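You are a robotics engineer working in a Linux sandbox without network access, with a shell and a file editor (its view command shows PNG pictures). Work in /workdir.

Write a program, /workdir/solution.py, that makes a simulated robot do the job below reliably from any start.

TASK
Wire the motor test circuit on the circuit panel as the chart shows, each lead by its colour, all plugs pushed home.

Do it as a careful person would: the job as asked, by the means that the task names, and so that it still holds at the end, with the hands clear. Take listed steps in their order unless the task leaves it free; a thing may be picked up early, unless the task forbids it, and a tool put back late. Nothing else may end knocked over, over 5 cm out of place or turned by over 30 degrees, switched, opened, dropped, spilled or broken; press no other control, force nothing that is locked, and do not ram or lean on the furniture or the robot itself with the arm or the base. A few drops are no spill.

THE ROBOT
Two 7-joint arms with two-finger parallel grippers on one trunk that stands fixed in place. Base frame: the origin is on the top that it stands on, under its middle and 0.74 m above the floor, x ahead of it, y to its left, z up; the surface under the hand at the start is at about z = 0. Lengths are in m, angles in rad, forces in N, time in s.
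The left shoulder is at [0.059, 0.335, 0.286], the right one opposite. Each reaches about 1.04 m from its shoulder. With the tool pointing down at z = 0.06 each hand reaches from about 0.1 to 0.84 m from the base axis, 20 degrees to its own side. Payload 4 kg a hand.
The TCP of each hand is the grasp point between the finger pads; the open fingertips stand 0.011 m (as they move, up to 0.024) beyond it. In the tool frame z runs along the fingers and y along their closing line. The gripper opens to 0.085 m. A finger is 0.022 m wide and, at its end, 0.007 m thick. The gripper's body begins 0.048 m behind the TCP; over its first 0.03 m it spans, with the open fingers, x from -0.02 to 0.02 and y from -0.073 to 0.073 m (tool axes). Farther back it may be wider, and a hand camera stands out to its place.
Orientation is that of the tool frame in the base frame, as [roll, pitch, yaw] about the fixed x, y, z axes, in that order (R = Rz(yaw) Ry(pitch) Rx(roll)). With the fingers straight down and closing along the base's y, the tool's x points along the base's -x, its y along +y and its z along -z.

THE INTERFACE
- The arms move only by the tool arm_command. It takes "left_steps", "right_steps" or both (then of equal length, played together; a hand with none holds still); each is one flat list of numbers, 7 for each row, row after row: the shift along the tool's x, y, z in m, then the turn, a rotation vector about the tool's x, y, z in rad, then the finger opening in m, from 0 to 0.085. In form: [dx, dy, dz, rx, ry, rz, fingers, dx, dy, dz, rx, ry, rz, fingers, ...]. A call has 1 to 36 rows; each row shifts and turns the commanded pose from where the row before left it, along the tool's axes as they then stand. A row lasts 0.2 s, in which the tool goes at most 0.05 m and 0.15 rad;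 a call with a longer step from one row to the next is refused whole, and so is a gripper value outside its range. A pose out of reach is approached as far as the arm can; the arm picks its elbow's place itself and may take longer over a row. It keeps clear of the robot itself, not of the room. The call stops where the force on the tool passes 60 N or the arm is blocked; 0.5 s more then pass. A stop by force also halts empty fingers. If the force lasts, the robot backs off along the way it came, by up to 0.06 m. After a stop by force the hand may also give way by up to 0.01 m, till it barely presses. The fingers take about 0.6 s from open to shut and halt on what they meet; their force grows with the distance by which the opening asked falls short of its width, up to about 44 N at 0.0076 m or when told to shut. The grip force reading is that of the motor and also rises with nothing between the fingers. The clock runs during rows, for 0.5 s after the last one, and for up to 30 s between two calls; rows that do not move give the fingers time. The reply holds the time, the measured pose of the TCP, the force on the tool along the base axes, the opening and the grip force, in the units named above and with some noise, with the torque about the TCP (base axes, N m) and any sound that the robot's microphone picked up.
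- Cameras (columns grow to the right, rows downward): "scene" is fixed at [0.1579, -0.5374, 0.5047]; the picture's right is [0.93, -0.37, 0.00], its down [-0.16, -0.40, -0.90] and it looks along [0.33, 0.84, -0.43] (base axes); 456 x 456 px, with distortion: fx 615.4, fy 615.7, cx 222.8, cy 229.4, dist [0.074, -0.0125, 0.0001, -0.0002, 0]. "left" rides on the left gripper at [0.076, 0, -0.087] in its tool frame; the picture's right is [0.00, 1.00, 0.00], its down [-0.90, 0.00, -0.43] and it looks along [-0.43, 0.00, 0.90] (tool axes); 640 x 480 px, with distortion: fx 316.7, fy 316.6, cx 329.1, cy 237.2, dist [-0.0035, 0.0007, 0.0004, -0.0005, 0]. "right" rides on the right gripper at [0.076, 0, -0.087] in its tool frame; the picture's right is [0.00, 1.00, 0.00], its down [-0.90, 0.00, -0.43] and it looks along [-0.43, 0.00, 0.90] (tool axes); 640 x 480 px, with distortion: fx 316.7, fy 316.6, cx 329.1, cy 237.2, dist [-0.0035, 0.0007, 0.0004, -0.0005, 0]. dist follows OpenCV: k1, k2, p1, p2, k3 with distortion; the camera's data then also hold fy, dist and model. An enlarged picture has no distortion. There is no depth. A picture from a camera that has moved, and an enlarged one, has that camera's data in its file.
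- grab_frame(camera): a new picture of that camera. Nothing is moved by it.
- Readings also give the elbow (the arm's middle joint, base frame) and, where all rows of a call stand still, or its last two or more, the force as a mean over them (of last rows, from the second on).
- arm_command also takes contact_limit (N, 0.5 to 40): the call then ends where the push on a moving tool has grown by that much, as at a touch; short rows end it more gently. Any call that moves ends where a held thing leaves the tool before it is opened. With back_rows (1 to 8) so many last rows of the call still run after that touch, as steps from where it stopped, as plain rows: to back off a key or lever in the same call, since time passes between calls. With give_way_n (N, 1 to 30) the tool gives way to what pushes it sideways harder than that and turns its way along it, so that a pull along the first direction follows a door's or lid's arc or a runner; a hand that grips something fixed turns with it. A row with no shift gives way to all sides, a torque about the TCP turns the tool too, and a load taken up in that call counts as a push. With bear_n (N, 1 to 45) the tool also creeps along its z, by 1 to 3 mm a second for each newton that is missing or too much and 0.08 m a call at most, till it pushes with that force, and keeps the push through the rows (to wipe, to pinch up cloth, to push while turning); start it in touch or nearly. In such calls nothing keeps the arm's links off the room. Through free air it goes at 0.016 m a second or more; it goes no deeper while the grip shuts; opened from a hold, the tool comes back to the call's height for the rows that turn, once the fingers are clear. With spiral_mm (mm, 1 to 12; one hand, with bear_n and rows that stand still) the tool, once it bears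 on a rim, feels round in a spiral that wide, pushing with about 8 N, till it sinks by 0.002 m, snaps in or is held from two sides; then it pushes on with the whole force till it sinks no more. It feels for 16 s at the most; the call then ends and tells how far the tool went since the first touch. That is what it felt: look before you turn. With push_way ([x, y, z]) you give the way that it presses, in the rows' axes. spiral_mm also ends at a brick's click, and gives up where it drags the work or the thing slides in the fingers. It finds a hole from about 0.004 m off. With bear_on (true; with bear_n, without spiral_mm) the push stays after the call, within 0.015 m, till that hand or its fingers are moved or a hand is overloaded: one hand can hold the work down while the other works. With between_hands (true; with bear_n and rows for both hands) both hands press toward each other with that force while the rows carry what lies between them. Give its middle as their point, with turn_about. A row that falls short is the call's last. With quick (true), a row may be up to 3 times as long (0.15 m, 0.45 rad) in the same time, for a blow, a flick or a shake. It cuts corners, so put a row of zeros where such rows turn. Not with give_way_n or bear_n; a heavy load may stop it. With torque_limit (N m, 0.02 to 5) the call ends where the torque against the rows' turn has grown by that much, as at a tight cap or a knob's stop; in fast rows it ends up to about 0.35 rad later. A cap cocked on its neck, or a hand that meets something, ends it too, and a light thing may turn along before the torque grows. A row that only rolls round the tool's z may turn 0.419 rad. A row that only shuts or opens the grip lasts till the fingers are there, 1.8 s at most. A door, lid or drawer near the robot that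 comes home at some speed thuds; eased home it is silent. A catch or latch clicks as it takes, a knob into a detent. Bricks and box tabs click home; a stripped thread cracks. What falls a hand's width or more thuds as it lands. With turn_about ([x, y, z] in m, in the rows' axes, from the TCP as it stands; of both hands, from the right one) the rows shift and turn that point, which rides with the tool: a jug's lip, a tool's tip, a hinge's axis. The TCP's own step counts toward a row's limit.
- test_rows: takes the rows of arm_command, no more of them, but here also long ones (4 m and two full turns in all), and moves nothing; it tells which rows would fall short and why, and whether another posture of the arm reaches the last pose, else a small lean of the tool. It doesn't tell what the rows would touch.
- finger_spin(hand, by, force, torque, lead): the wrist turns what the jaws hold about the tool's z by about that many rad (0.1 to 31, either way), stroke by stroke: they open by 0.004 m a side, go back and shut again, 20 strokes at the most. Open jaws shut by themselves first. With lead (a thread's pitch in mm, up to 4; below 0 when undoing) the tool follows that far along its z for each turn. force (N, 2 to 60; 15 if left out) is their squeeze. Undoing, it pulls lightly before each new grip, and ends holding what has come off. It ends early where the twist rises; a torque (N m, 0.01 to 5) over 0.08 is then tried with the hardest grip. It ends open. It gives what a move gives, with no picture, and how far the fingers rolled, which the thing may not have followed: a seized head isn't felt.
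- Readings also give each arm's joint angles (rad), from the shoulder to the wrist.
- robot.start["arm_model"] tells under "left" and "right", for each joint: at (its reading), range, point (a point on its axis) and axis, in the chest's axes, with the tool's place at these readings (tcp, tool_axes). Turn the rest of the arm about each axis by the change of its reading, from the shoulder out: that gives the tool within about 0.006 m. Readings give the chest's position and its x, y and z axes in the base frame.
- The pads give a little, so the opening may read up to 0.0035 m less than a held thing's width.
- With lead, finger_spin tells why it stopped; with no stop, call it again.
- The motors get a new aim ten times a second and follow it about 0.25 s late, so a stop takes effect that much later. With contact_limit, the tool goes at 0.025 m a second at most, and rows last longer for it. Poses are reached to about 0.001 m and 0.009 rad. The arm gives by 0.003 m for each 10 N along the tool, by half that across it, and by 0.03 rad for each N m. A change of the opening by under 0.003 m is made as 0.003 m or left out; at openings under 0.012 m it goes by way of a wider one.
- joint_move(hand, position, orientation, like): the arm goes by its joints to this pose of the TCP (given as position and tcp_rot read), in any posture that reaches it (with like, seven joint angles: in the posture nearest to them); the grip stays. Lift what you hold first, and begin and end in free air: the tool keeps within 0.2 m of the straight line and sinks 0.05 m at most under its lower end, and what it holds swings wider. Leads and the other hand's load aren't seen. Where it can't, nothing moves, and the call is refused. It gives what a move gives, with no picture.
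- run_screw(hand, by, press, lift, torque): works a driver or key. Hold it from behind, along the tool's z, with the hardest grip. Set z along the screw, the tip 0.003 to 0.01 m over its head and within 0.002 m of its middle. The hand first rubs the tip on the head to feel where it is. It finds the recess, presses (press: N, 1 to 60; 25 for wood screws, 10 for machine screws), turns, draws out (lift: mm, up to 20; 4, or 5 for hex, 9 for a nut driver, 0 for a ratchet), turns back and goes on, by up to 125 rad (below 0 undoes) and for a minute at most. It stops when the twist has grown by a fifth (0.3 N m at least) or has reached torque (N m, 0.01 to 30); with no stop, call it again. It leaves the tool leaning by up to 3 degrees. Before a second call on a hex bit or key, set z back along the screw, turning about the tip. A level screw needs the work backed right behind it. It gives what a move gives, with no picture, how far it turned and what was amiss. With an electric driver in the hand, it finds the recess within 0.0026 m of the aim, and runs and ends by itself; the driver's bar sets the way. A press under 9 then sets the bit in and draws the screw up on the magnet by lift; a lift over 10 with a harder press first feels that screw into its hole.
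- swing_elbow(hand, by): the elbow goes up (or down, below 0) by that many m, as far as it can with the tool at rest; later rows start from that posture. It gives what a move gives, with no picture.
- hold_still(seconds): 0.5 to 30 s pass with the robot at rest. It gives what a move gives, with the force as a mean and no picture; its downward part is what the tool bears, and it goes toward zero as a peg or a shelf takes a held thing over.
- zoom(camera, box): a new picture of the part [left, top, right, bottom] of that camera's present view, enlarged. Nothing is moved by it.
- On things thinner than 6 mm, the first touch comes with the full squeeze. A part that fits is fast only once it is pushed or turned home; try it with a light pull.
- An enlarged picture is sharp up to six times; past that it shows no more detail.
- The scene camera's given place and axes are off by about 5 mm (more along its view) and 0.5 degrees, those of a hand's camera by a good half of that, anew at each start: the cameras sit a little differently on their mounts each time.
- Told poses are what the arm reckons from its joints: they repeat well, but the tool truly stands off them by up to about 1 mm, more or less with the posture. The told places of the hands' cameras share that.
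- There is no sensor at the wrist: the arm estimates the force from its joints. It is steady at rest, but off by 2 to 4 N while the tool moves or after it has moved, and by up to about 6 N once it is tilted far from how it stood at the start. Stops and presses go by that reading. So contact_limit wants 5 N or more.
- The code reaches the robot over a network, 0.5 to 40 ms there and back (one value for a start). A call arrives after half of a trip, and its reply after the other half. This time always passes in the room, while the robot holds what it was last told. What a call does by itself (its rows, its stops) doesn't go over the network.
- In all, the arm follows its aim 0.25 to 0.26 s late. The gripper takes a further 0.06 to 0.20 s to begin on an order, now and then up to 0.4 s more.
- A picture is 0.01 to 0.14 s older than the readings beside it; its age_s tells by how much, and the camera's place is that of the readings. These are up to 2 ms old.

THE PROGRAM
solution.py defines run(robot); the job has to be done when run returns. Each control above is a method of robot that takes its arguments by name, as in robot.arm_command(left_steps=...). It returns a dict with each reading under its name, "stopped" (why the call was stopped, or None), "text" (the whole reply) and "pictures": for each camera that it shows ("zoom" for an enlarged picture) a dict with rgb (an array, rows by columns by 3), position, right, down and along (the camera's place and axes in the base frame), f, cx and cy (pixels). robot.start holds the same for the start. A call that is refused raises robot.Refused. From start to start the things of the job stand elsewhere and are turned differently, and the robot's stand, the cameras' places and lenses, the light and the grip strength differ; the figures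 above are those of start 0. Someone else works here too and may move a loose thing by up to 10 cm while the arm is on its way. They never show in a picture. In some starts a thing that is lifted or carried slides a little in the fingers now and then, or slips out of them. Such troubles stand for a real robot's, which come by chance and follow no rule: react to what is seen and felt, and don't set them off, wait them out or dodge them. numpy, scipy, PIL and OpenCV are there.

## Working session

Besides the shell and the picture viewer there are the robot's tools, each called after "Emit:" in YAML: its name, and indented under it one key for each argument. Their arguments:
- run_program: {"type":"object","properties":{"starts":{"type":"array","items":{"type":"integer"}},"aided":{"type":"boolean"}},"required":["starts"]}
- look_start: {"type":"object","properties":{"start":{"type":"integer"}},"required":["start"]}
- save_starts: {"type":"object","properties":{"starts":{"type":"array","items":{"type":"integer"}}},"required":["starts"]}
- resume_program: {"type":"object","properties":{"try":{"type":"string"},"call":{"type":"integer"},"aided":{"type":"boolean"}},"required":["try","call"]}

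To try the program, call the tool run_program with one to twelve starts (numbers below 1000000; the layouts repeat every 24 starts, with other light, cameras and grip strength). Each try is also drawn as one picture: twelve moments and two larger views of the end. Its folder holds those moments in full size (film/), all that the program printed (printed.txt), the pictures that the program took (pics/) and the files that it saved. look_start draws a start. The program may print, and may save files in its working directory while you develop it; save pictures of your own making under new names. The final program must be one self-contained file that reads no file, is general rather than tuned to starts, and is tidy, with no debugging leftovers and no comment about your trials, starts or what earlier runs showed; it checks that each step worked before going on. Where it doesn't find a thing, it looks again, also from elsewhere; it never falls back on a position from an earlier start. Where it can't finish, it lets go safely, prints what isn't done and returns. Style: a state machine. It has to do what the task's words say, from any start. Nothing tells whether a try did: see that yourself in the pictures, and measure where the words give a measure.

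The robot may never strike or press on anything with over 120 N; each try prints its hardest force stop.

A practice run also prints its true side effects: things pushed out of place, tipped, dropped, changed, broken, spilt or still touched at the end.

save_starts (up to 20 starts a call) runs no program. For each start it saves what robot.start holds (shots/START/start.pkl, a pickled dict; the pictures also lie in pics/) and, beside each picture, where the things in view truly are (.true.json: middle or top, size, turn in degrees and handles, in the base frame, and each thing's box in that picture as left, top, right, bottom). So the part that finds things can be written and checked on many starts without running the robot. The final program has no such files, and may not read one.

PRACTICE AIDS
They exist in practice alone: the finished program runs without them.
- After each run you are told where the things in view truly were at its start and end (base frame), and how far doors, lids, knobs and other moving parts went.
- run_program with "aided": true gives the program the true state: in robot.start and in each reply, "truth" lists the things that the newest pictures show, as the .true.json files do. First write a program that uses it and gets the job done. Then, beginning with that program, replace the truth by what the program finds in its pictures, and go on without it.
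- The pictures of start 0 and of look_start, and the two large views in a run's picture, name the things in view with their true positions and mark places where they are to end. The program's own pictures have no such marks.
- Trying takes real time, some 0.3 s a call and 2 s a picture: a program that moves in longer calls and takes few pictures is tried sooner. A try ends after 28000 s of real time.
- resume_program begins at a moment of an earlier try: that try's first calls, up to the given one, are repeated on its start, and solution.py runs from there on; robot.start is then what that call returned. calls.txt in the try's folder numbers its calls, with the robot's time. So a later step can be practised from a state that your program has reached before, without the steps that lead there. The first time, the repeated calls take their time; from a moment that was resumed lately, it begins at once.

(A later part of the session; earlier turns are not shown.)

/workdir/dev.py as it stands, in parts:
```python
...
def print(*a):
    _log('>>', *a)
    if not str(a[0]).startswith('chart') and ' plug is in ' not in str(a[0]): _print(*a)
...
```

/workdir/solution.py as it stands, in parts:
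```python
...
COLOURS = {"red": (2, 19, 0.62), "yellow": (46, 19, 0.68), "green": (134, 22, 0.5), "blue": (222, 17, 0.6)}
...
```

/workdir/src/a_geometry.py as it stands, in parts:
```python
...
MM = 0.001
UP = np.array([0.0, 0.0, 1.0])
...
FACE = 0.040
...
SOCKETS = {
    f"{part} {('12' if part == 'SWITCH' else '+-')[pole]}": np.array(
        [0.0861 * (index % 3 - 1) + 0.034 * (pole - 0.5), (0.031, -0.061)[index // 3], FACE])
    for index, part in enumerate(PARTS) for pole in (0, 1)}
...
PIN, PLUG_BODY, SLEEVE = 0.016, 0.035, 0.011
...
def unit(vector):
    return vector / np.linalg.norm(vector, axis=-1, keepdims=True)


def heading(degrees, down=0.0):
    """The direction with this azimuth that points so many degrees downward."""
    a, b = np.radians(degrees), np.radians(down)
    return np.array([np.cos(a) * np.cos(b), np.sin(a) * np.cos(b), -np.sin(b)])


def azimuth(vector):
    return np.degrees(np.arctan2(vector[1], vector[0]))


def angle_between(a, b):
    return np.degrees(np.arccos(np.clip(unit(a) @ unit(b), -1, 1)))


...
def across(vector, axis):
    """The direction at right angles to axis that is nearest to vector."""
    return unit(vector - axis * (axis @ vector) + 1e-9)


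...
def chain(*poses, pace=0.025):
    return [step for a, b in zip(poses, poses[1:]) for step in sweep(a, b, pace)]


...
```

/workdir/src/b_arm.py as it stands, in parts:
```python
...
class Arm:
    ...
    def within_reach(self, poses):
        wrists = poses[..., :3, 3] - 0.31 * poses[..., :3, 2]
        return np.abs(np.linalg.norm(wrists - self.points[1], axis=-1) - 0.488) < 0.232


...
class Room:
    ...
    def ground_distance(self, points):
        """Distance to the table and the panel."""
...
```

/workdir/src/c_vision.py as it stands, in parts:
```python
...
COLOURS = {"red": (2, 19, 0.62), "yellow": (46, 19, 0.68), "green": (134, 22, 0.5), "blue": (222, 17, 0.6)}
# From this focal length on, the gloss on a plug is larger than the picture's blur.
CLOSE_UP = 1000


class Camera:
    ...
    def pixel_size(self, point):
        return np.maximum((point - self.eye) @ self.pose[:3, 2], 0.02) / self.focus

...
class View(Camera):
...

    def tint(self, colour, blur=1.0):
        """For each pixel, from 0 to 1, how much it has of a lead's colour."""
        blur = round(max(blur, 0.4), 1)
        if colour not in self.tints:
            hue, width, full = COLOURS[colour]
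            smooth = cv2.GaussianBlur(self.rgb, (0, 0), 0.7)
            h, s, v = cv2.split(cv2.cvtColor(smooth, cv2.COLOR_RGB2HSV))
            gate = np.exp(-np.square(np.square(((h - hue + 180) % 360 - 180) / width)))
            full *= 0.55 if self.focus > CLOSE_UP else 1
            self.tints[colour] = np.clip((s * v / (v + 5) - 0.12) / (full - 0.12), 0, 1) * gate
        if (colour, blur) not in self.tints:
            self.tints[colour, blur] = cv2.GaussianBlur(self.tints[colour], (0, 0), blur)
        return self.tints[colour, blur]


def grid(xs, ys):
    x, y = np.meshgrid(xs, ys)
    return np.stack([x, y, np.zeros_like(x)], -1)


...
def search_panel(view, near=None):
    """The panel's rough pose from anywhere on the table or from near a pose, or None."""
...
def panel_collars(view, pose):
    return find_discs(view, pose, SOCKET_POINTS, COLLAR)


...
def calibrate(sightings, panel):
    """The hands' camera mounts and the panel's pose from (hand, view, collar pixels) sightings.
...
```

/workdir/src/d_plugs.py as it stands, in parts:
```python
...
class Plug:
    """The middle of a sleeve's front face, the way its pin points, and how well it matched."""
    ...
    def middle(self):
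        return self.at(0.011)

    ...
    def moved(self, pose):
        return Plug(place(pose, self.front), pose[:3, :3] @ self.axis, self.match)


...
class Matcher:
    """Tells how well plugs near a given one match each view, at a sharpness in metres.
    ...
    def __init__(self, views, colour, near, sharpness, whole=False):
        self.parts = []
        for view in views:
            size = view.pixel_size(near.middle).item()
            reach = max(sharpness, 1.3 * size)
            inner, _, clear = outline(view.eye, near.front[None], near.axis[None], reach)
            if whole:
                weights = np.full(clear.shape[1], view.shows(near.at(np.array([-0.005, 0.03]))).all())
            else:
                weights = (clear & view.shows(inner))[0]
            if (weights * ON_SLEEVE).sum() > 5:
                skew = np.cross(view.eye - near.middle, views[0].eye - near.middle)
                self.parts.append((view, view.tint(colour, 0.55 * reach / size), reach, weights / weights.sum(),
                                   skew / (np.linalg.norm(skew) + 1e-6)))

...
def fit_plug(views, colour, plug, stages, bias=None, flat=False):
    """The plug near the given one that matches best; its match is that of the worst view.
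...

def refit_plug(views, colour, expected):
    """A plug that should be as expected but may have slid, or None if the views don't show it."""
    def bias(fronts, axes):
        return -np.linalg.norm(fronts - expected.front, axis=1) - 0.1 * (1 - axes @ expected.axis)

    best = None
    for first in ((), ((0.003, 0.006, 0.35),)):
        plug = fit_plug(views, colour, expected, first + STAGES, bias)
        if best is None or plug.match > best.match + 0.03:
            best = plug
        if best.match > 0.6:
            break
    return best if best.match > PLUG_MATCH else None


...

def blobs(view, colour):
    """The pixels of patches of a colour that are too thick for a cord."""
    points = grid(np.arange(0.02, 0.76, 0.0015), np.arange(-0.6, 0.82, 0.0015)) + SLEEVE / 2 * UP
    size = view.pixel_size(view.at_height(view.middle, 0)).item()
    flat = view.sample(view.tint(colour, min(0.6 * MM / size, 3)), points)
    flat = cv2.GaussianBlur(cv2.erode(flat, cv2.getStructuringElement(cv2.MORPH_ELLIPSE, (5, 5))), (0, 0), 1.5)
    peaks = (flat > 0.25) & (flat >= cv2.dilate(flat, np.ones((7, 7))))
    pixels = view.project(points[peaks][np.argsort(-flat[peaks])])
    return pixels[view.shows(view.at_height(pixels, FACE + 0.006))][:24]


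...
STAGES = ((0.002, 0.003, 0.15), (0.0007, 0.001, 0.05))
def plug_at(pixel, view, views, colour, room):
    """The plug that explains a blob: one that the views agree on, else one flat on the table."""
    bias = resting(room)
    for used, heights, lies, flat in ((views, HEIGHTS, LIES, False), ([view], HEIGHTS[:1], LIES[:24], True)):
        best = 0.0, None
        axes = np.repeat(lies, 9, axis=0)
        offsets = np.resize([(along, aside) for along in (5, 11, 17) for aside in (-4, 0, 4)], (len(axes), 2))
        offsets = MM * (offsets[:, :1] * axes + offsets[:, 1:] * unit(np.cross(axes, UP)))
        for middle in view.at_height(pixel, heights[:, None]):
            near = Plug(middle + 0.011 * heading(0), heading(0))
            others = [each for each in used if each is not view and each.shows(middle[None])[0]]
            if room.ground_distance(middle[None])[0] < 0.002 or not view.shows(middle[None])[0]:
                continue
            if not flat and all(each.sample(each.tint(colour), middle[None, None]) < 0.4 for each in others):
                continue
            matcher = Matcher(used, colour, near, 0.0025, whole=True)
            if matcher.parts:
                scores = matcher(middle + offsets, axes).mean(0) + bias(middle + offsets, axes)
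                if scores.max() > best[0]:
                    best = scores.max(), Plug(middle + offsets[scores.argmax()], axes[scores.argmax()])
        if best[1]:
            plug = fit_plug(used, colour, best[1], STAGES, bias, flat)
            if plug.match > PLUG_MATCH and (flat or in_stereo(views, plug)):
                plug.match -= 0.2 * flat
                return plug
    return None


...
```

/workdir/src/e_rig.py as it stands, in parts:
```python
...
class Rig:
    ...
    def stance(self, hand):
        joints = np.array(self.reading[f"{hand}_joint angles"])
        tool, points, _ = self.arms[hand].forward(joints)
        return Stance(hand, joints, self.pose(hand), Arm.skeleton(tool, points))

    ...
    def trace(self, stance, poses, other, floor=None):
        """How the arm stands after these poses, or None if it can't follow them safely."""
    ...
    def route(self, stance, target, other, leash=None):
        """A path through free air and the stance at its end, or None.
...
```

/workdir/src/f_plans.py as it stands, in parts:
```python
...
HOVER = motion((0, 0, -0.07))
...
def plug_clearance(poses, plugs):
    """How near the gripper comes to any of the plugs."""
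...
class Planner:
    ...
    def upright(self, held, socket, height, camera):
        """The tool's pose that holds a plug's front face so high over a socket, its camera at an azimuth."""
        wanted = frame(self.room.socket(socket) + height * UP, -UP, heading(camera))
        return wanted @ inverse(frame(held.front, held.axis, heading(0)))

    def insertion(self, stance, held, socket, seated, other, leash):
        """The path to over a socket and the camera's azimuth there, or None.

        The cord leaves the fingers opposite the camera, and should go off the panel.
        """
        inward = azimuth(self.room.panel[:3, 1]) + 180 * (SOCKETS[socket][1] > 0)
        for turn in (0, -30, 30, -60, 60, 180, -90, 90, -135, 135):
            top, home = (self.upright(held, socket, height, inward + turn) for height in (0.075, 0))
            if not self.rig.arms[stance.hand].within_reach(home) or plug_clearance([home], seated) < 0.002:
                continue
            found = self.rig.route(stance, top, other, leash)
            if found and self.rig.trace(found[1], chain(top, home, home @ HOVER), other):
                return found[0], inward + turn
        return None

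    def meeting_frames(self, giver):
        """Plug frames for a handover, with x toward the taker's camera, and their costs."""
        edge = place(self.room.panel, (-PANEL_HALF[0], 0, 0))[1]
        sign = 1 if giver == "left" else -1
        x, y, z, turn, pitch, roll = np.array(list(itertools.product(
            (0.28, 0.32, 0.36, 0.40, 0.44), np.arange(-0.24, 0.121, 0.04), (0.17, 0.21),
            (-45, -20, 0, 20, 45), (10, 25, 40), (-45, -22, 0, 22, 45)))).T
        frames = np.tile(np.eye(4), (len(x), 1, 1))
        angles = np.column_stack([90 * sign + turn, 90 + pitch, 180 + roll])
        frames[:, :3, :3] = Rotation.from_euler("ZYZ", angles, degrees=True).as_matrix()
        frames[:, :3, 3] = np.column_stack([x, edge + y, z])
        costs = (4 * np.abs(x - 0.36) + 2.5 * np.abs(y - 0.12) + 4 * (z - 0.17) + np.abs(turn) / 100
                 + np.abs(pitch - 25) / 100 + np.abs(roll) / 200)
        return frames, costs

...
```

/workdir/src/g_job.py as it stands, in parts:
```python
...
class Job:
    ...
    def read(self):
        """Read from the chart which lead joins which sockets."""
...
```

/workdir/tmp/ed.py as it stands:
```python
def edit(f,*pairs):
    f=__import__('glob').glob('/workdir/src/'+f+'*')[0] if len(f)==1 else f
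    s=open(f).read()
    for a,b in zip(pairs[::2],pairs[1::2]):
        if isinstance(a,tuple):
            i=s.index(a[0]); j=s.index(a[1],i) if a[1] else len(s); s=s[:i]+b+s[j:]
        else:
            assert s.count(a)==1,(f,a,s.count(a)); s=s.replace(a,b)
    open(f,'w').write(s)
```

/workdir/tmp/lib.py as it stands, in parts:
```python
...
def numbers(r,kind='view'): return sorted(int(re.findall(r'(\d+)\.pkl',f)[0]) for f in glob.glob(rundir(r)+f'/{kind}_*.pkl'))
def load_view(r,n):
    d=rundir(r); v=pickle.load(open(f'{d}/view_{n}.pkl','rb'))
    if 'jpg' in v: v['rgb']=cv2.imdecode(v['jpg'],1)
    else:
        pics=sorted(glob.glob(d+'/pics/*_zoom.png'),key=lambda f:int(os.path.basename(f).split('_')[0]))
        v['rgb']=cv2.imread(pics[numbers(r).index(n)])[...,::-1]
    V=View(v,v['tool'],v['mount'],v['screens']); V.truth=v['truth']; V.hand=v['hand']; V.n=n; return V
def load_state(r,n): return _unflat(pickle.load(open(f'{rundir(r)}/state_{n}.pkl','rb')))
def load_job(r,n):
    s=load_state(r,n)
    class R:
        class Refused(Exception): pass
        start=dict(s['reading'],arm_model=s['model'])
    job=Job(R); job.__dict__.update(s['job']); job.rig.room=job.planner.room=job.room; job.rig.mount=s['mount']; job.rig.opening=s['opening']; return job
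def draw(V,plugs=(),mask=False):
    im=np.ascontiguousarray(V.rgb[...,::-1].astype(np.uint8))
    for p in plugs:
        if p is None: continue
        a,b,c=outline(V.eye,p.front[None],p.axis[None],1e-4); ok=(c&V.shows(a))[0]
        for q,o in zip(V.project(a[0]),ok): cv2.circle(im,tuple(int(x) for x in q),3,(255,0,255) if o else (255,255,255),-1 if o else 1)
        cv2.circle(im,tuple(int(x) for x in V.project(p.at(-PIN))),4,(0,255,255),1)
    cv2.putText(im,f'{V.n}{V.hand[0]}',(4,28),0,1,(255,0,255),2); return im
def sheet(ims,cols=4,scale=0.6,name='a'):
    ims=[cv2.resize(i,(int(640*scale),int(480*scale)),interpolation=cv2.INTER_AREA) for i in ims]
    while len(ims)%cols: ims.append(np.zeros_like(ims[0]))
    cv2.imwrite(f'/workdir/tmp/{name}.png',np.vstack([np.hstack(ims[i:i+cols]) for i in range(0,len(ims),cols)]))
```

View /workdir/tmp/a.png

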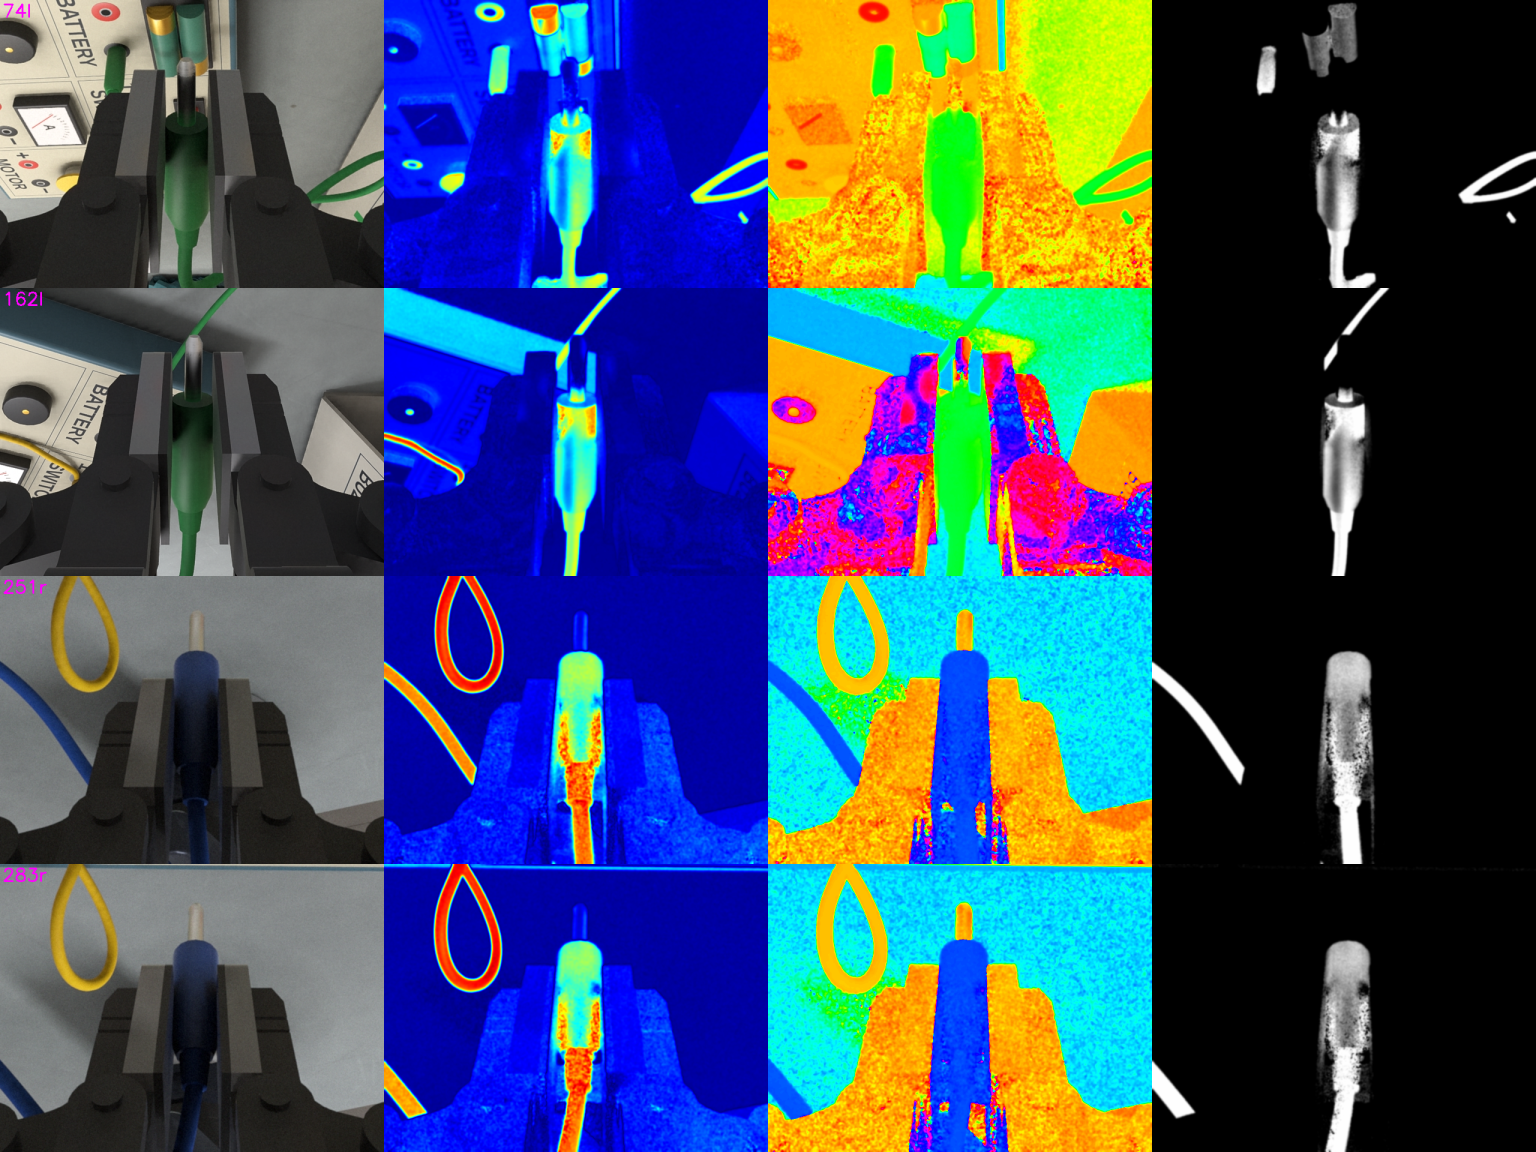

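```bash
cd /workdir; export OMP_NUM_THREADS=1 OPENBLAS_NUM_THREADS=1; python - <<'E'
exec(open('tmp/ed.py').read())
edit('c','''# From this focal length on, the gloss on a plug is larger than the picture's blur.
CLOSE_UP = 1000
''','',
('    def tint(self','\n\ndef grid'),'''    def tint(self, colour, blur=1.0, close=False):
        """For each pixel, from 0 to 1, how much it has of a lead's colour.

        In a close view the gloss on a plug shows, so that a paler colour counts in full.
        """
        blur = round(max(blur, 0.4), 1)
        if (colour, close) not in self.tints:
            hue, width, full = COLOURS[colour]
            smooth = cv2.GaussianBlur(self.rgb, (0, 0), 1.3 if close else 0.7)
            h, s, v = cv2.split(cv2.cvtColor(smooth, cv2.COLOR_RGB2HSV))
            gate = np.exp(-np.square(np.square(((h - hue + 180) % 360 - 180) / width)))
            full *= 0.58 if close else 1
            self.tints[colour, close] = np.clip((s * v / (v + 5) - 0.12) / (full - 0.12), 0, 1) * gate
        if (colour, close, blur) not in self.tints:
            self.tints[colour, close, blur] = cv2.GaussianBlur(self.tints[colour, close], (0, 0), blur)
        return self.tints[colour, close, blur]
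''')
edit('d','''                self.parts.append((view, view.tint(colour, 0.55 * reach / size), reach, weights / weights.sum(),
                                   skew / (np.linalg.norm(skew) + 1e-6)))''','''                tint = view.tint(colour, 0.55 * reach / size, close=size < 0.3 * MM)
                self.parts.append((view, tint, reach, weights / weights.sum(), skew / (np.linalg.norm(skew) + 1e-6)))''')
E
python tmp/t8.py
```

```text
012:0 38 hand g [0.81 0.03] moved [-1.9 -1.3 -0.6] err fit/prior [-4.3 -0.2 -1.2] [-2.5  0.9  0.2] tilt fit/prior/true 60 65 62
012:0 48 inse g [0.7 0.6] moved [-2.2  0.2  6. ] err fit/prior [-0.5  0.2 -0.6] [ 2.2 -0.  -6.7] tilt fit/prior/true 3 0 5
012:0 70 hand g [0.77 0.18] moved [ 0.7 -1.1  1.6] err fit/prior [-0.8 -0.8  0.6] [-1.5  0.3 -0.6] tilt fit/prior/true 62 65 63
012:0 92 hand g [0.81 0.22] moved [ 2.5 -0.8  1.1] err fit/prior [-0.6 -0.1  0.9] [-3.   0.6  0. ] tilt fit/prior/true 64 65 64
012:0 113 hand g [0.8  0.17] moved [ 0.9 -0.9  1.2] err fit/prior [-1.   0.2  1.1] [-1.9  1.   0.3] tilt fit/prior/true 63 65 64
012:0 136 hand g [0.78 0.28] moved [ 0.3 -0.8  0.6] err fit/prior [-1.   0.2  0.5] [-1.3  1.  -0.1] tilt fit/prior/true 65 65 65
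012:0 158 hand g [0.8  0.26] moved [ 0.6 -0.9  1.2] err fit/prior [-0.9 -0.8  1. ] [-1.5 -0.   0.4] tilt fit/prior/true 62 65 62
012:0 179 hand g [0.79 0.21] moved [ 0.  -0.4  1.6] err fit/prior [-1.3 -0.   1.2] [-1.5  0.5  1.2] tilt fit/prior/true 55 65 56
012:0 209 hand g [0.78 0.19] moved [-0.  -0.9 -0.1] err fit/prior [-1.  -0.4  1. ] [-0.9  0.5  0.8] tilt fit/prior/true 67 65 67
012:0 507 hand g [0.81 0.08] moved [ 1.3 -1.1  2.1] err fit/prior [-0.7 -0.7  1.7] [-2.1  0.5 -0.3] tilt fit/prior/true 64 65 65
012:0 601 hand g [0.81 0.26] moved [ 3.4 -1.   0.4] err fit/prior [ 0.6 -0.   1.8] [-2.8  0.9  1.4] tilt fit/prior/true 65 65 69
012:0 631 hand g [0.69 0.12] moved [ 0.3 -1.  -0.7] err fit/prior [-2.2 -0.2 -0.8] [-2.5  0.7 -0.7] tilt fit/prior/true 69 65 63
012:5 36 hand y [0.84 0.61] moved [ 0.2  0.4 -0.6] err fit/prior [-0.2 -0.3  0.4] [-0.5 -0.5  1.4] tilt fit/prior/true 62 65 64
012:5 51 inse y [0.7  0.71] moved [ 1.1  0.3 -0.5] err fit/prior [ 0.6  0.1 -1.5] [-0.4 -0.1 -1.1] tilt fit/prior/true 1 0 3
012:5 117 hand y [0.83 0.62] moved [-1.   0.1 -0.4] err fit/prior [-1.2 -0.2 -0. ] [-0.3 -0.4  0.9] tilt fit/prior/true 61 65 65
012:5 134 inse y [0.55 0.79] moved [ 0.1  0.4 -0.3] err fit/prior [-0.7 -0.3 -0.2] [-0.3 -0.3 -0.1] tilt fit/prior/true 4 1 3
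012:5 157 hand g [0.72 0.45] moved [0.9 0.4 1.1] err fit/prior [-0.5  0.2  0.1] [-1.6  0.  -0. ] tilt fit/prior/true 59 65 63
012:5 180 hand b [0.79 0.6 ] moved [-0.1  0.4  0.1] err fit/prior [-0.7  0.4 -0.2] [-0.7  0.3  0.3] tilt fit/prior/true 61 65 64
012:5 203 hand b [0.79 0.63] moved [-0.8  0.2  0.4] err fit/prior [-0.8  0.6  0.2] [0.  0.1 0.1] tilt fit/prior/true 63 65 65
012:5 213 inse b [0.52 0.74] moved [-0.9 -0.2  0. ] err fit/prior [ 0.5  0.8 -1.1] [ 0.1  0.7 -0.7] tilt fit/prior/true 8 0 3
012:5 236 hand b [0.79 0.65] moved [-0.4 -0.1 -0.1] err fit/prior [-1.2  0.3 -0.2] [-0.8  0.4  0.2] tilt fit/prior/true 63 65 65
012:5 247 inse b [0.59 0.8 ] moved [ 0.6  0.1 -0. ] err fit/prior [-0.9 -0.2 -0.6] [-0.9 -0.3 -0.8] tilt fit/prior/true 4 0 5
012:5 269 hand b [0.75 0.72] moved [ 0.1  0.2 -0.5] err fit/prior [-0.9 -0.1  0.1] [-1.  -0.2  0.8] tilt fit/prior/true 64 65 65
012:5 279 inse b [0.55 0.39] moved [ 0.4  0.3 -0. ] err fit/prior [-1.3 -0.2  0.6] [-0.3 -0.3 -0. ] tilt fit/prior/true 10 1 2
012:5 301 hand b [0.61 0.64] moved [ 0.3  0.5 -0.6] err fit/prior [-0.9 -0.1  0.2] [-1.3 -0.6  1.1] tilt fit/prior/true 64 65 64
012:5 311 inse b [0.6  0.73] moved [-1.4  0.   0.7] err fit/prior [ 0.2 -0.  -1.2] [ 0.6 -0.1 -1.6] tilt fit/prior/true 6 1 1
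012:5 333 hand b [0.7  0.61] moved [-0.2  0.6  0.2] err fit/prior [-0.9  0.4 -0.2] [-0.7  0.  -0.1] tilt fit/prior/true 63 65 64
012:5 343 inse b [0.58 0.8 ] moved [-0.3  0.2 -0.1] err fit/prior [-0.3  0.5 -0.9] [-0.1  0.2 -0.8] tilt fit/prior/true 1 0 2
```

```bash
cd /workdir; export OMP_NUM_THREADS=1 OPENBLAS_NUM_THREADS=1; cat > tmp/t5.py <<'E'
exec(open('/workdir/tmp/lib.py').read())
ims=[]
for r,st,ns in(('012:0',38,(41,42)),('012:0',70,(73,74)),('012:5',279,(283,284))):
    N=numbers(r); V=[load_view(r,n) for n in N[2:8]]; P=load_state(r,numbers(r,'state')[2])['job']['room'].panel
    m,p,rms=calibrate([(v.hand,v,panel_collars(v,search_panel(v,P))) for v in V],P)
    job=load_job(r,st); V=[load_view(r,n) for n in ns]; c=job.errand.colour
    for v in V: v.pose=v.tool@m[v.hand]
    e=job.held.moved([v for v in V if v.hand==job.holder][0].tool)
    p=fit_plug(V,c,e,STAGES); M=Matcher(V,c,p,0.0007)
    print(r,st,p.match,M(p.front[None],p.axis[None]).ravel(),(p.front-e.front)*1000,angle_between(p.axis,e.axis),[v.pixel_size(p.middle)*1000 for v in V])
    for v in V:
        ims.append(draw(v,[p])); t=v.tint(c,close=True); v.rgb=np.dstack([t*255]*3); ims.append(draw(v,[e]))
sheet(ims,4,0.6)
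E
python tmp/t5.py
```

```text
012:0 38 0.38838628338905984 [0.813 0.028] [-1.728 -0.93   1.325] 5.229061998627675 [np.float64(0.12228167941682129), np.float64(0.1399976038316424)]
012:0 70 0.5332086125245462 [0.775 0.177] [-1.103 -0.029 -1.734] 2.5617713478187776 [np.float64(0.13587851482078486), np.float64(0.1403913493770081)]
012:5 279 0.3940045005154389 [0.55  0.394] [ 0.192 -0.45  -0.123] 9.136146531651363 [np.float64(0.13871627426564725), np.float64(0.11957549042631045)]
```

View /workdir/tmp/a.png

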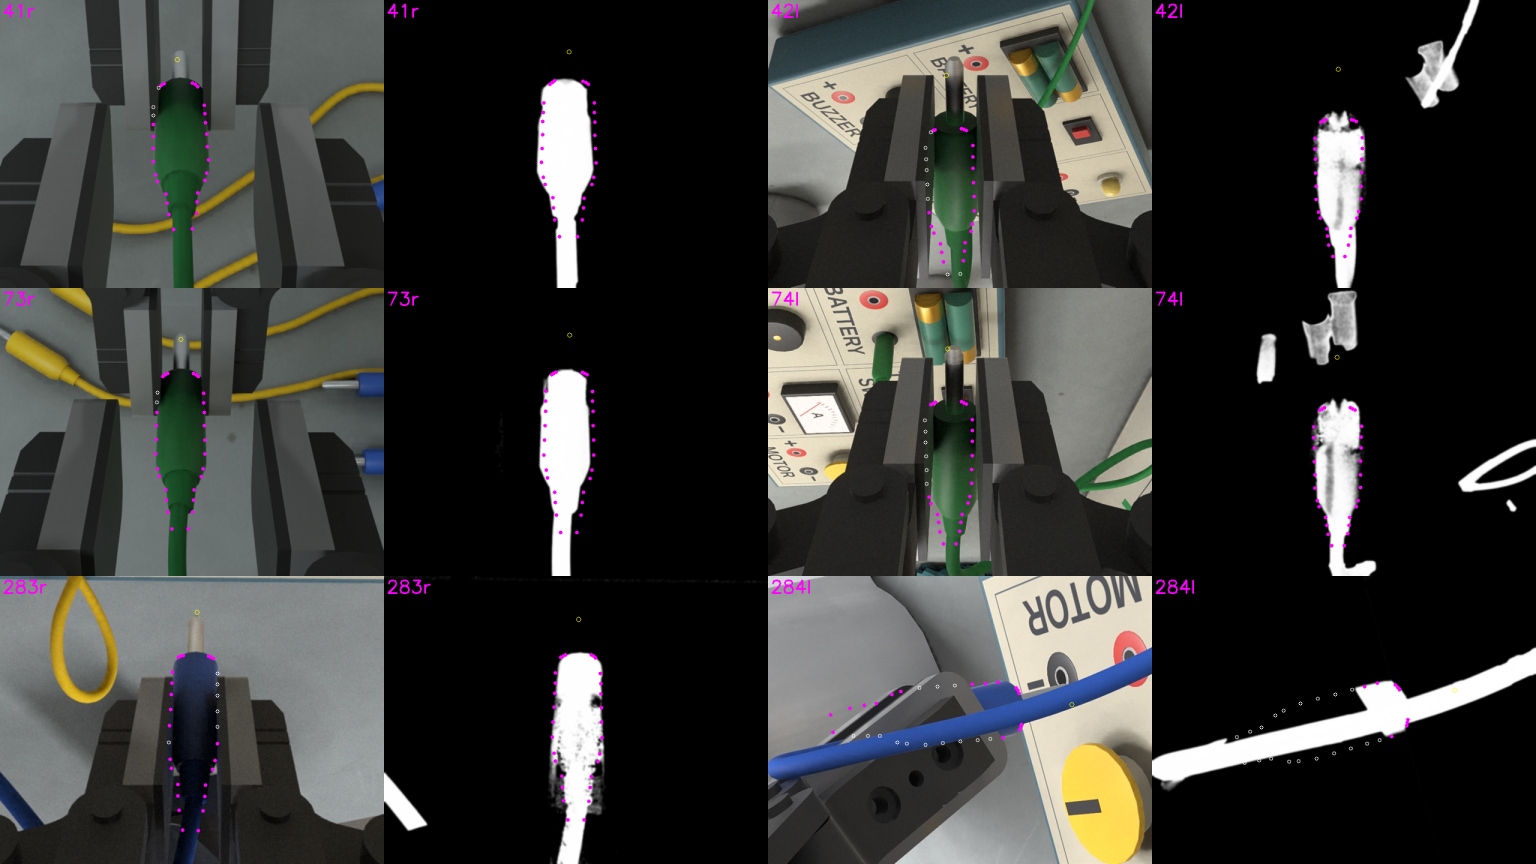

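```bash
cd /workdir; export OMP_NUM_THREADS=1 OPENBLAS_NUM_THREADS=1; cp -r src tmp/src_v1; python - <<'E'
exec(open('tmp/ed.py').read())
edit('d',('def refit_plug','def blobs'),'''def refit_plug(views, colour, expected, jaw_line):
    """A held plug that should be as expected but may have slid, or None if the views don't show it.

    One view alone can only confirm that the plug has stayed.
    """
    def bias(fronts, axes):
        slid = np.linalg.norm(fronts - expected.front, axis=1) / 0.002
        turned = np.linalg.norm(axes - expected.axis, axis=1) / 0.08
        return -0.02 * (np.log1p(slid ** 2) + np.log1p(turned ** 2)) - 10 * (axes @ jaw_line) ** 2

    best = fit_plug(views, colour, expected, STAGES, bias)
    for spread in (0.25, 0.6):
        if best.match < 0.5:
            plug = fit_plug(views, colour, expected, ((0.003, 0.006, spread), *STAGES), bias)
            best = plug if plug.match > best.match + 0.1 else best
    if best.match > 0.25:
        return best
    for view in views:
        plug = fit_plug([view], colour, expected, STAGES, bias)
        if plug.match > 0.5 and np.linalg.norm(plug.ends - expected.ends, axis=1).max() < 0.003:
            return plug
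    return None


def lifts(room, fronts, axes):
    """How far the front and the back of a sleeve, and the tip of the pin, are off the ground."""
    lift = room.ground_distance(np.stack([fronts, fronts - 0.022 * axes, fronts + (PIN - 0.002) * axes]))
    lift[:2] -= SLEEVE / 2 * np.sqrt(1 - np.minimum(axes[:, 2] ** 2, 1))
    lift[2] -= 0.002
    return lift


def resting(room):
    """A bias toward plugs that lie on the table or the panel, and against those sunk into them."""
    def bias(fronts, axes):
        lift = lifts(room, fronts, axes)
        return (-0.02 * np.tanh(np.abs(lift[:2]) / 0.005)).sum(0) + 20 * np.minimum(lift + MM, 0).sum(0)
    return bias


def settled(plug, view, colour, room):
    """A plug that all but lies flat, set flat; any other, kept out of the ground."""
    lift = lifts(room, plug.front[None], plug.axis[None])[:, 0]
    sight = unit(view.eye - plug.middle)
    for ground in (0, FACE):
        height = ground + SLEEVE / 2 - plug.middle[2]
        if np.abs(lift[:2]).max() < 0.003 and abs(plug.axis[2]) < 0.14 and abs(height) < 0.003:
            axis = across(plug.axis, UP)
            flat = Plug(plug.middle + height * sight / sight[2] + 0.011 * axis, axis)
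            flat = fit_plug([view], colour, flat, STAGES[1:], flat=True)
            return Plug(flat.front, flat.axis, plug.match)
    return Plug(plug.front - min(lift.min(), 0) * sight, plug.axis, plug.match)


''',
'''                plug.match -= 0.2 * flat
                return plug''','''                plug.match -= 0.2 * flat
                return settled(plug, view, colour, room)''')
edit('f',('    def insertion','    def meeting_frames'),'''    def insertion(self, stance, held, socket, seated, other, leash, tried=()):
        """The path to over a socket and the camera's azimuth there, or None.

        The cord leaves the fingers opposite the camera. It should go off the panel, and
        toward the rest of the lead if that still lies beside the panel.
        """
        outward = (0 if leash else -1, np.sign(SOCKETS[socket][1]), 0)
        best = azimuth(-self.room.panel[:3, :3] @ outward)
        cameras = best + np.array([0, -30, 30, -60, 60, -90, 90, 180, -135, 135])
        for camera in sorted(cameras, key=lambda each: sum(angle_between(heading(each), heading(old)) < 45
                                                           for old in tried)):
            top, home = (self.upright(held, socket, height, camera) for height in (0.075, 0))
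            if not self.rig.arms[stance.hand].within_reach(home) or plug_clearance([home], seated) < 0.002:
                continue
            found = self.rig.route(stance, top, other, leash)
            if found and self.rig.trace(found[1], chain(top, home, home @ HOVER), other):
                return found[0], camera
        return None

''')
E
grep -n "inspect\|finish" src/g_job.py; cat runs/012_start5/calls.txt | sed -n 55,66p | cut -c1-400
```

```text
42:        self.finish()
181:            return self.inspect
414:    def inspect(self):
417:    def finish(self):
55 115.7 s zoom
56 115.8 s zoom
57 117.9 s arm_command
58 118.8 s arm_command
59 120.6 s arm_command
60 123.9 s arm_command
61 125.3 s arm_command
62 127.4 s arm_command
63 129.8 s arm_command
64 130.7 s arm_command
65 131.7 s arm_command
66 133.3 s swing_elbow
```

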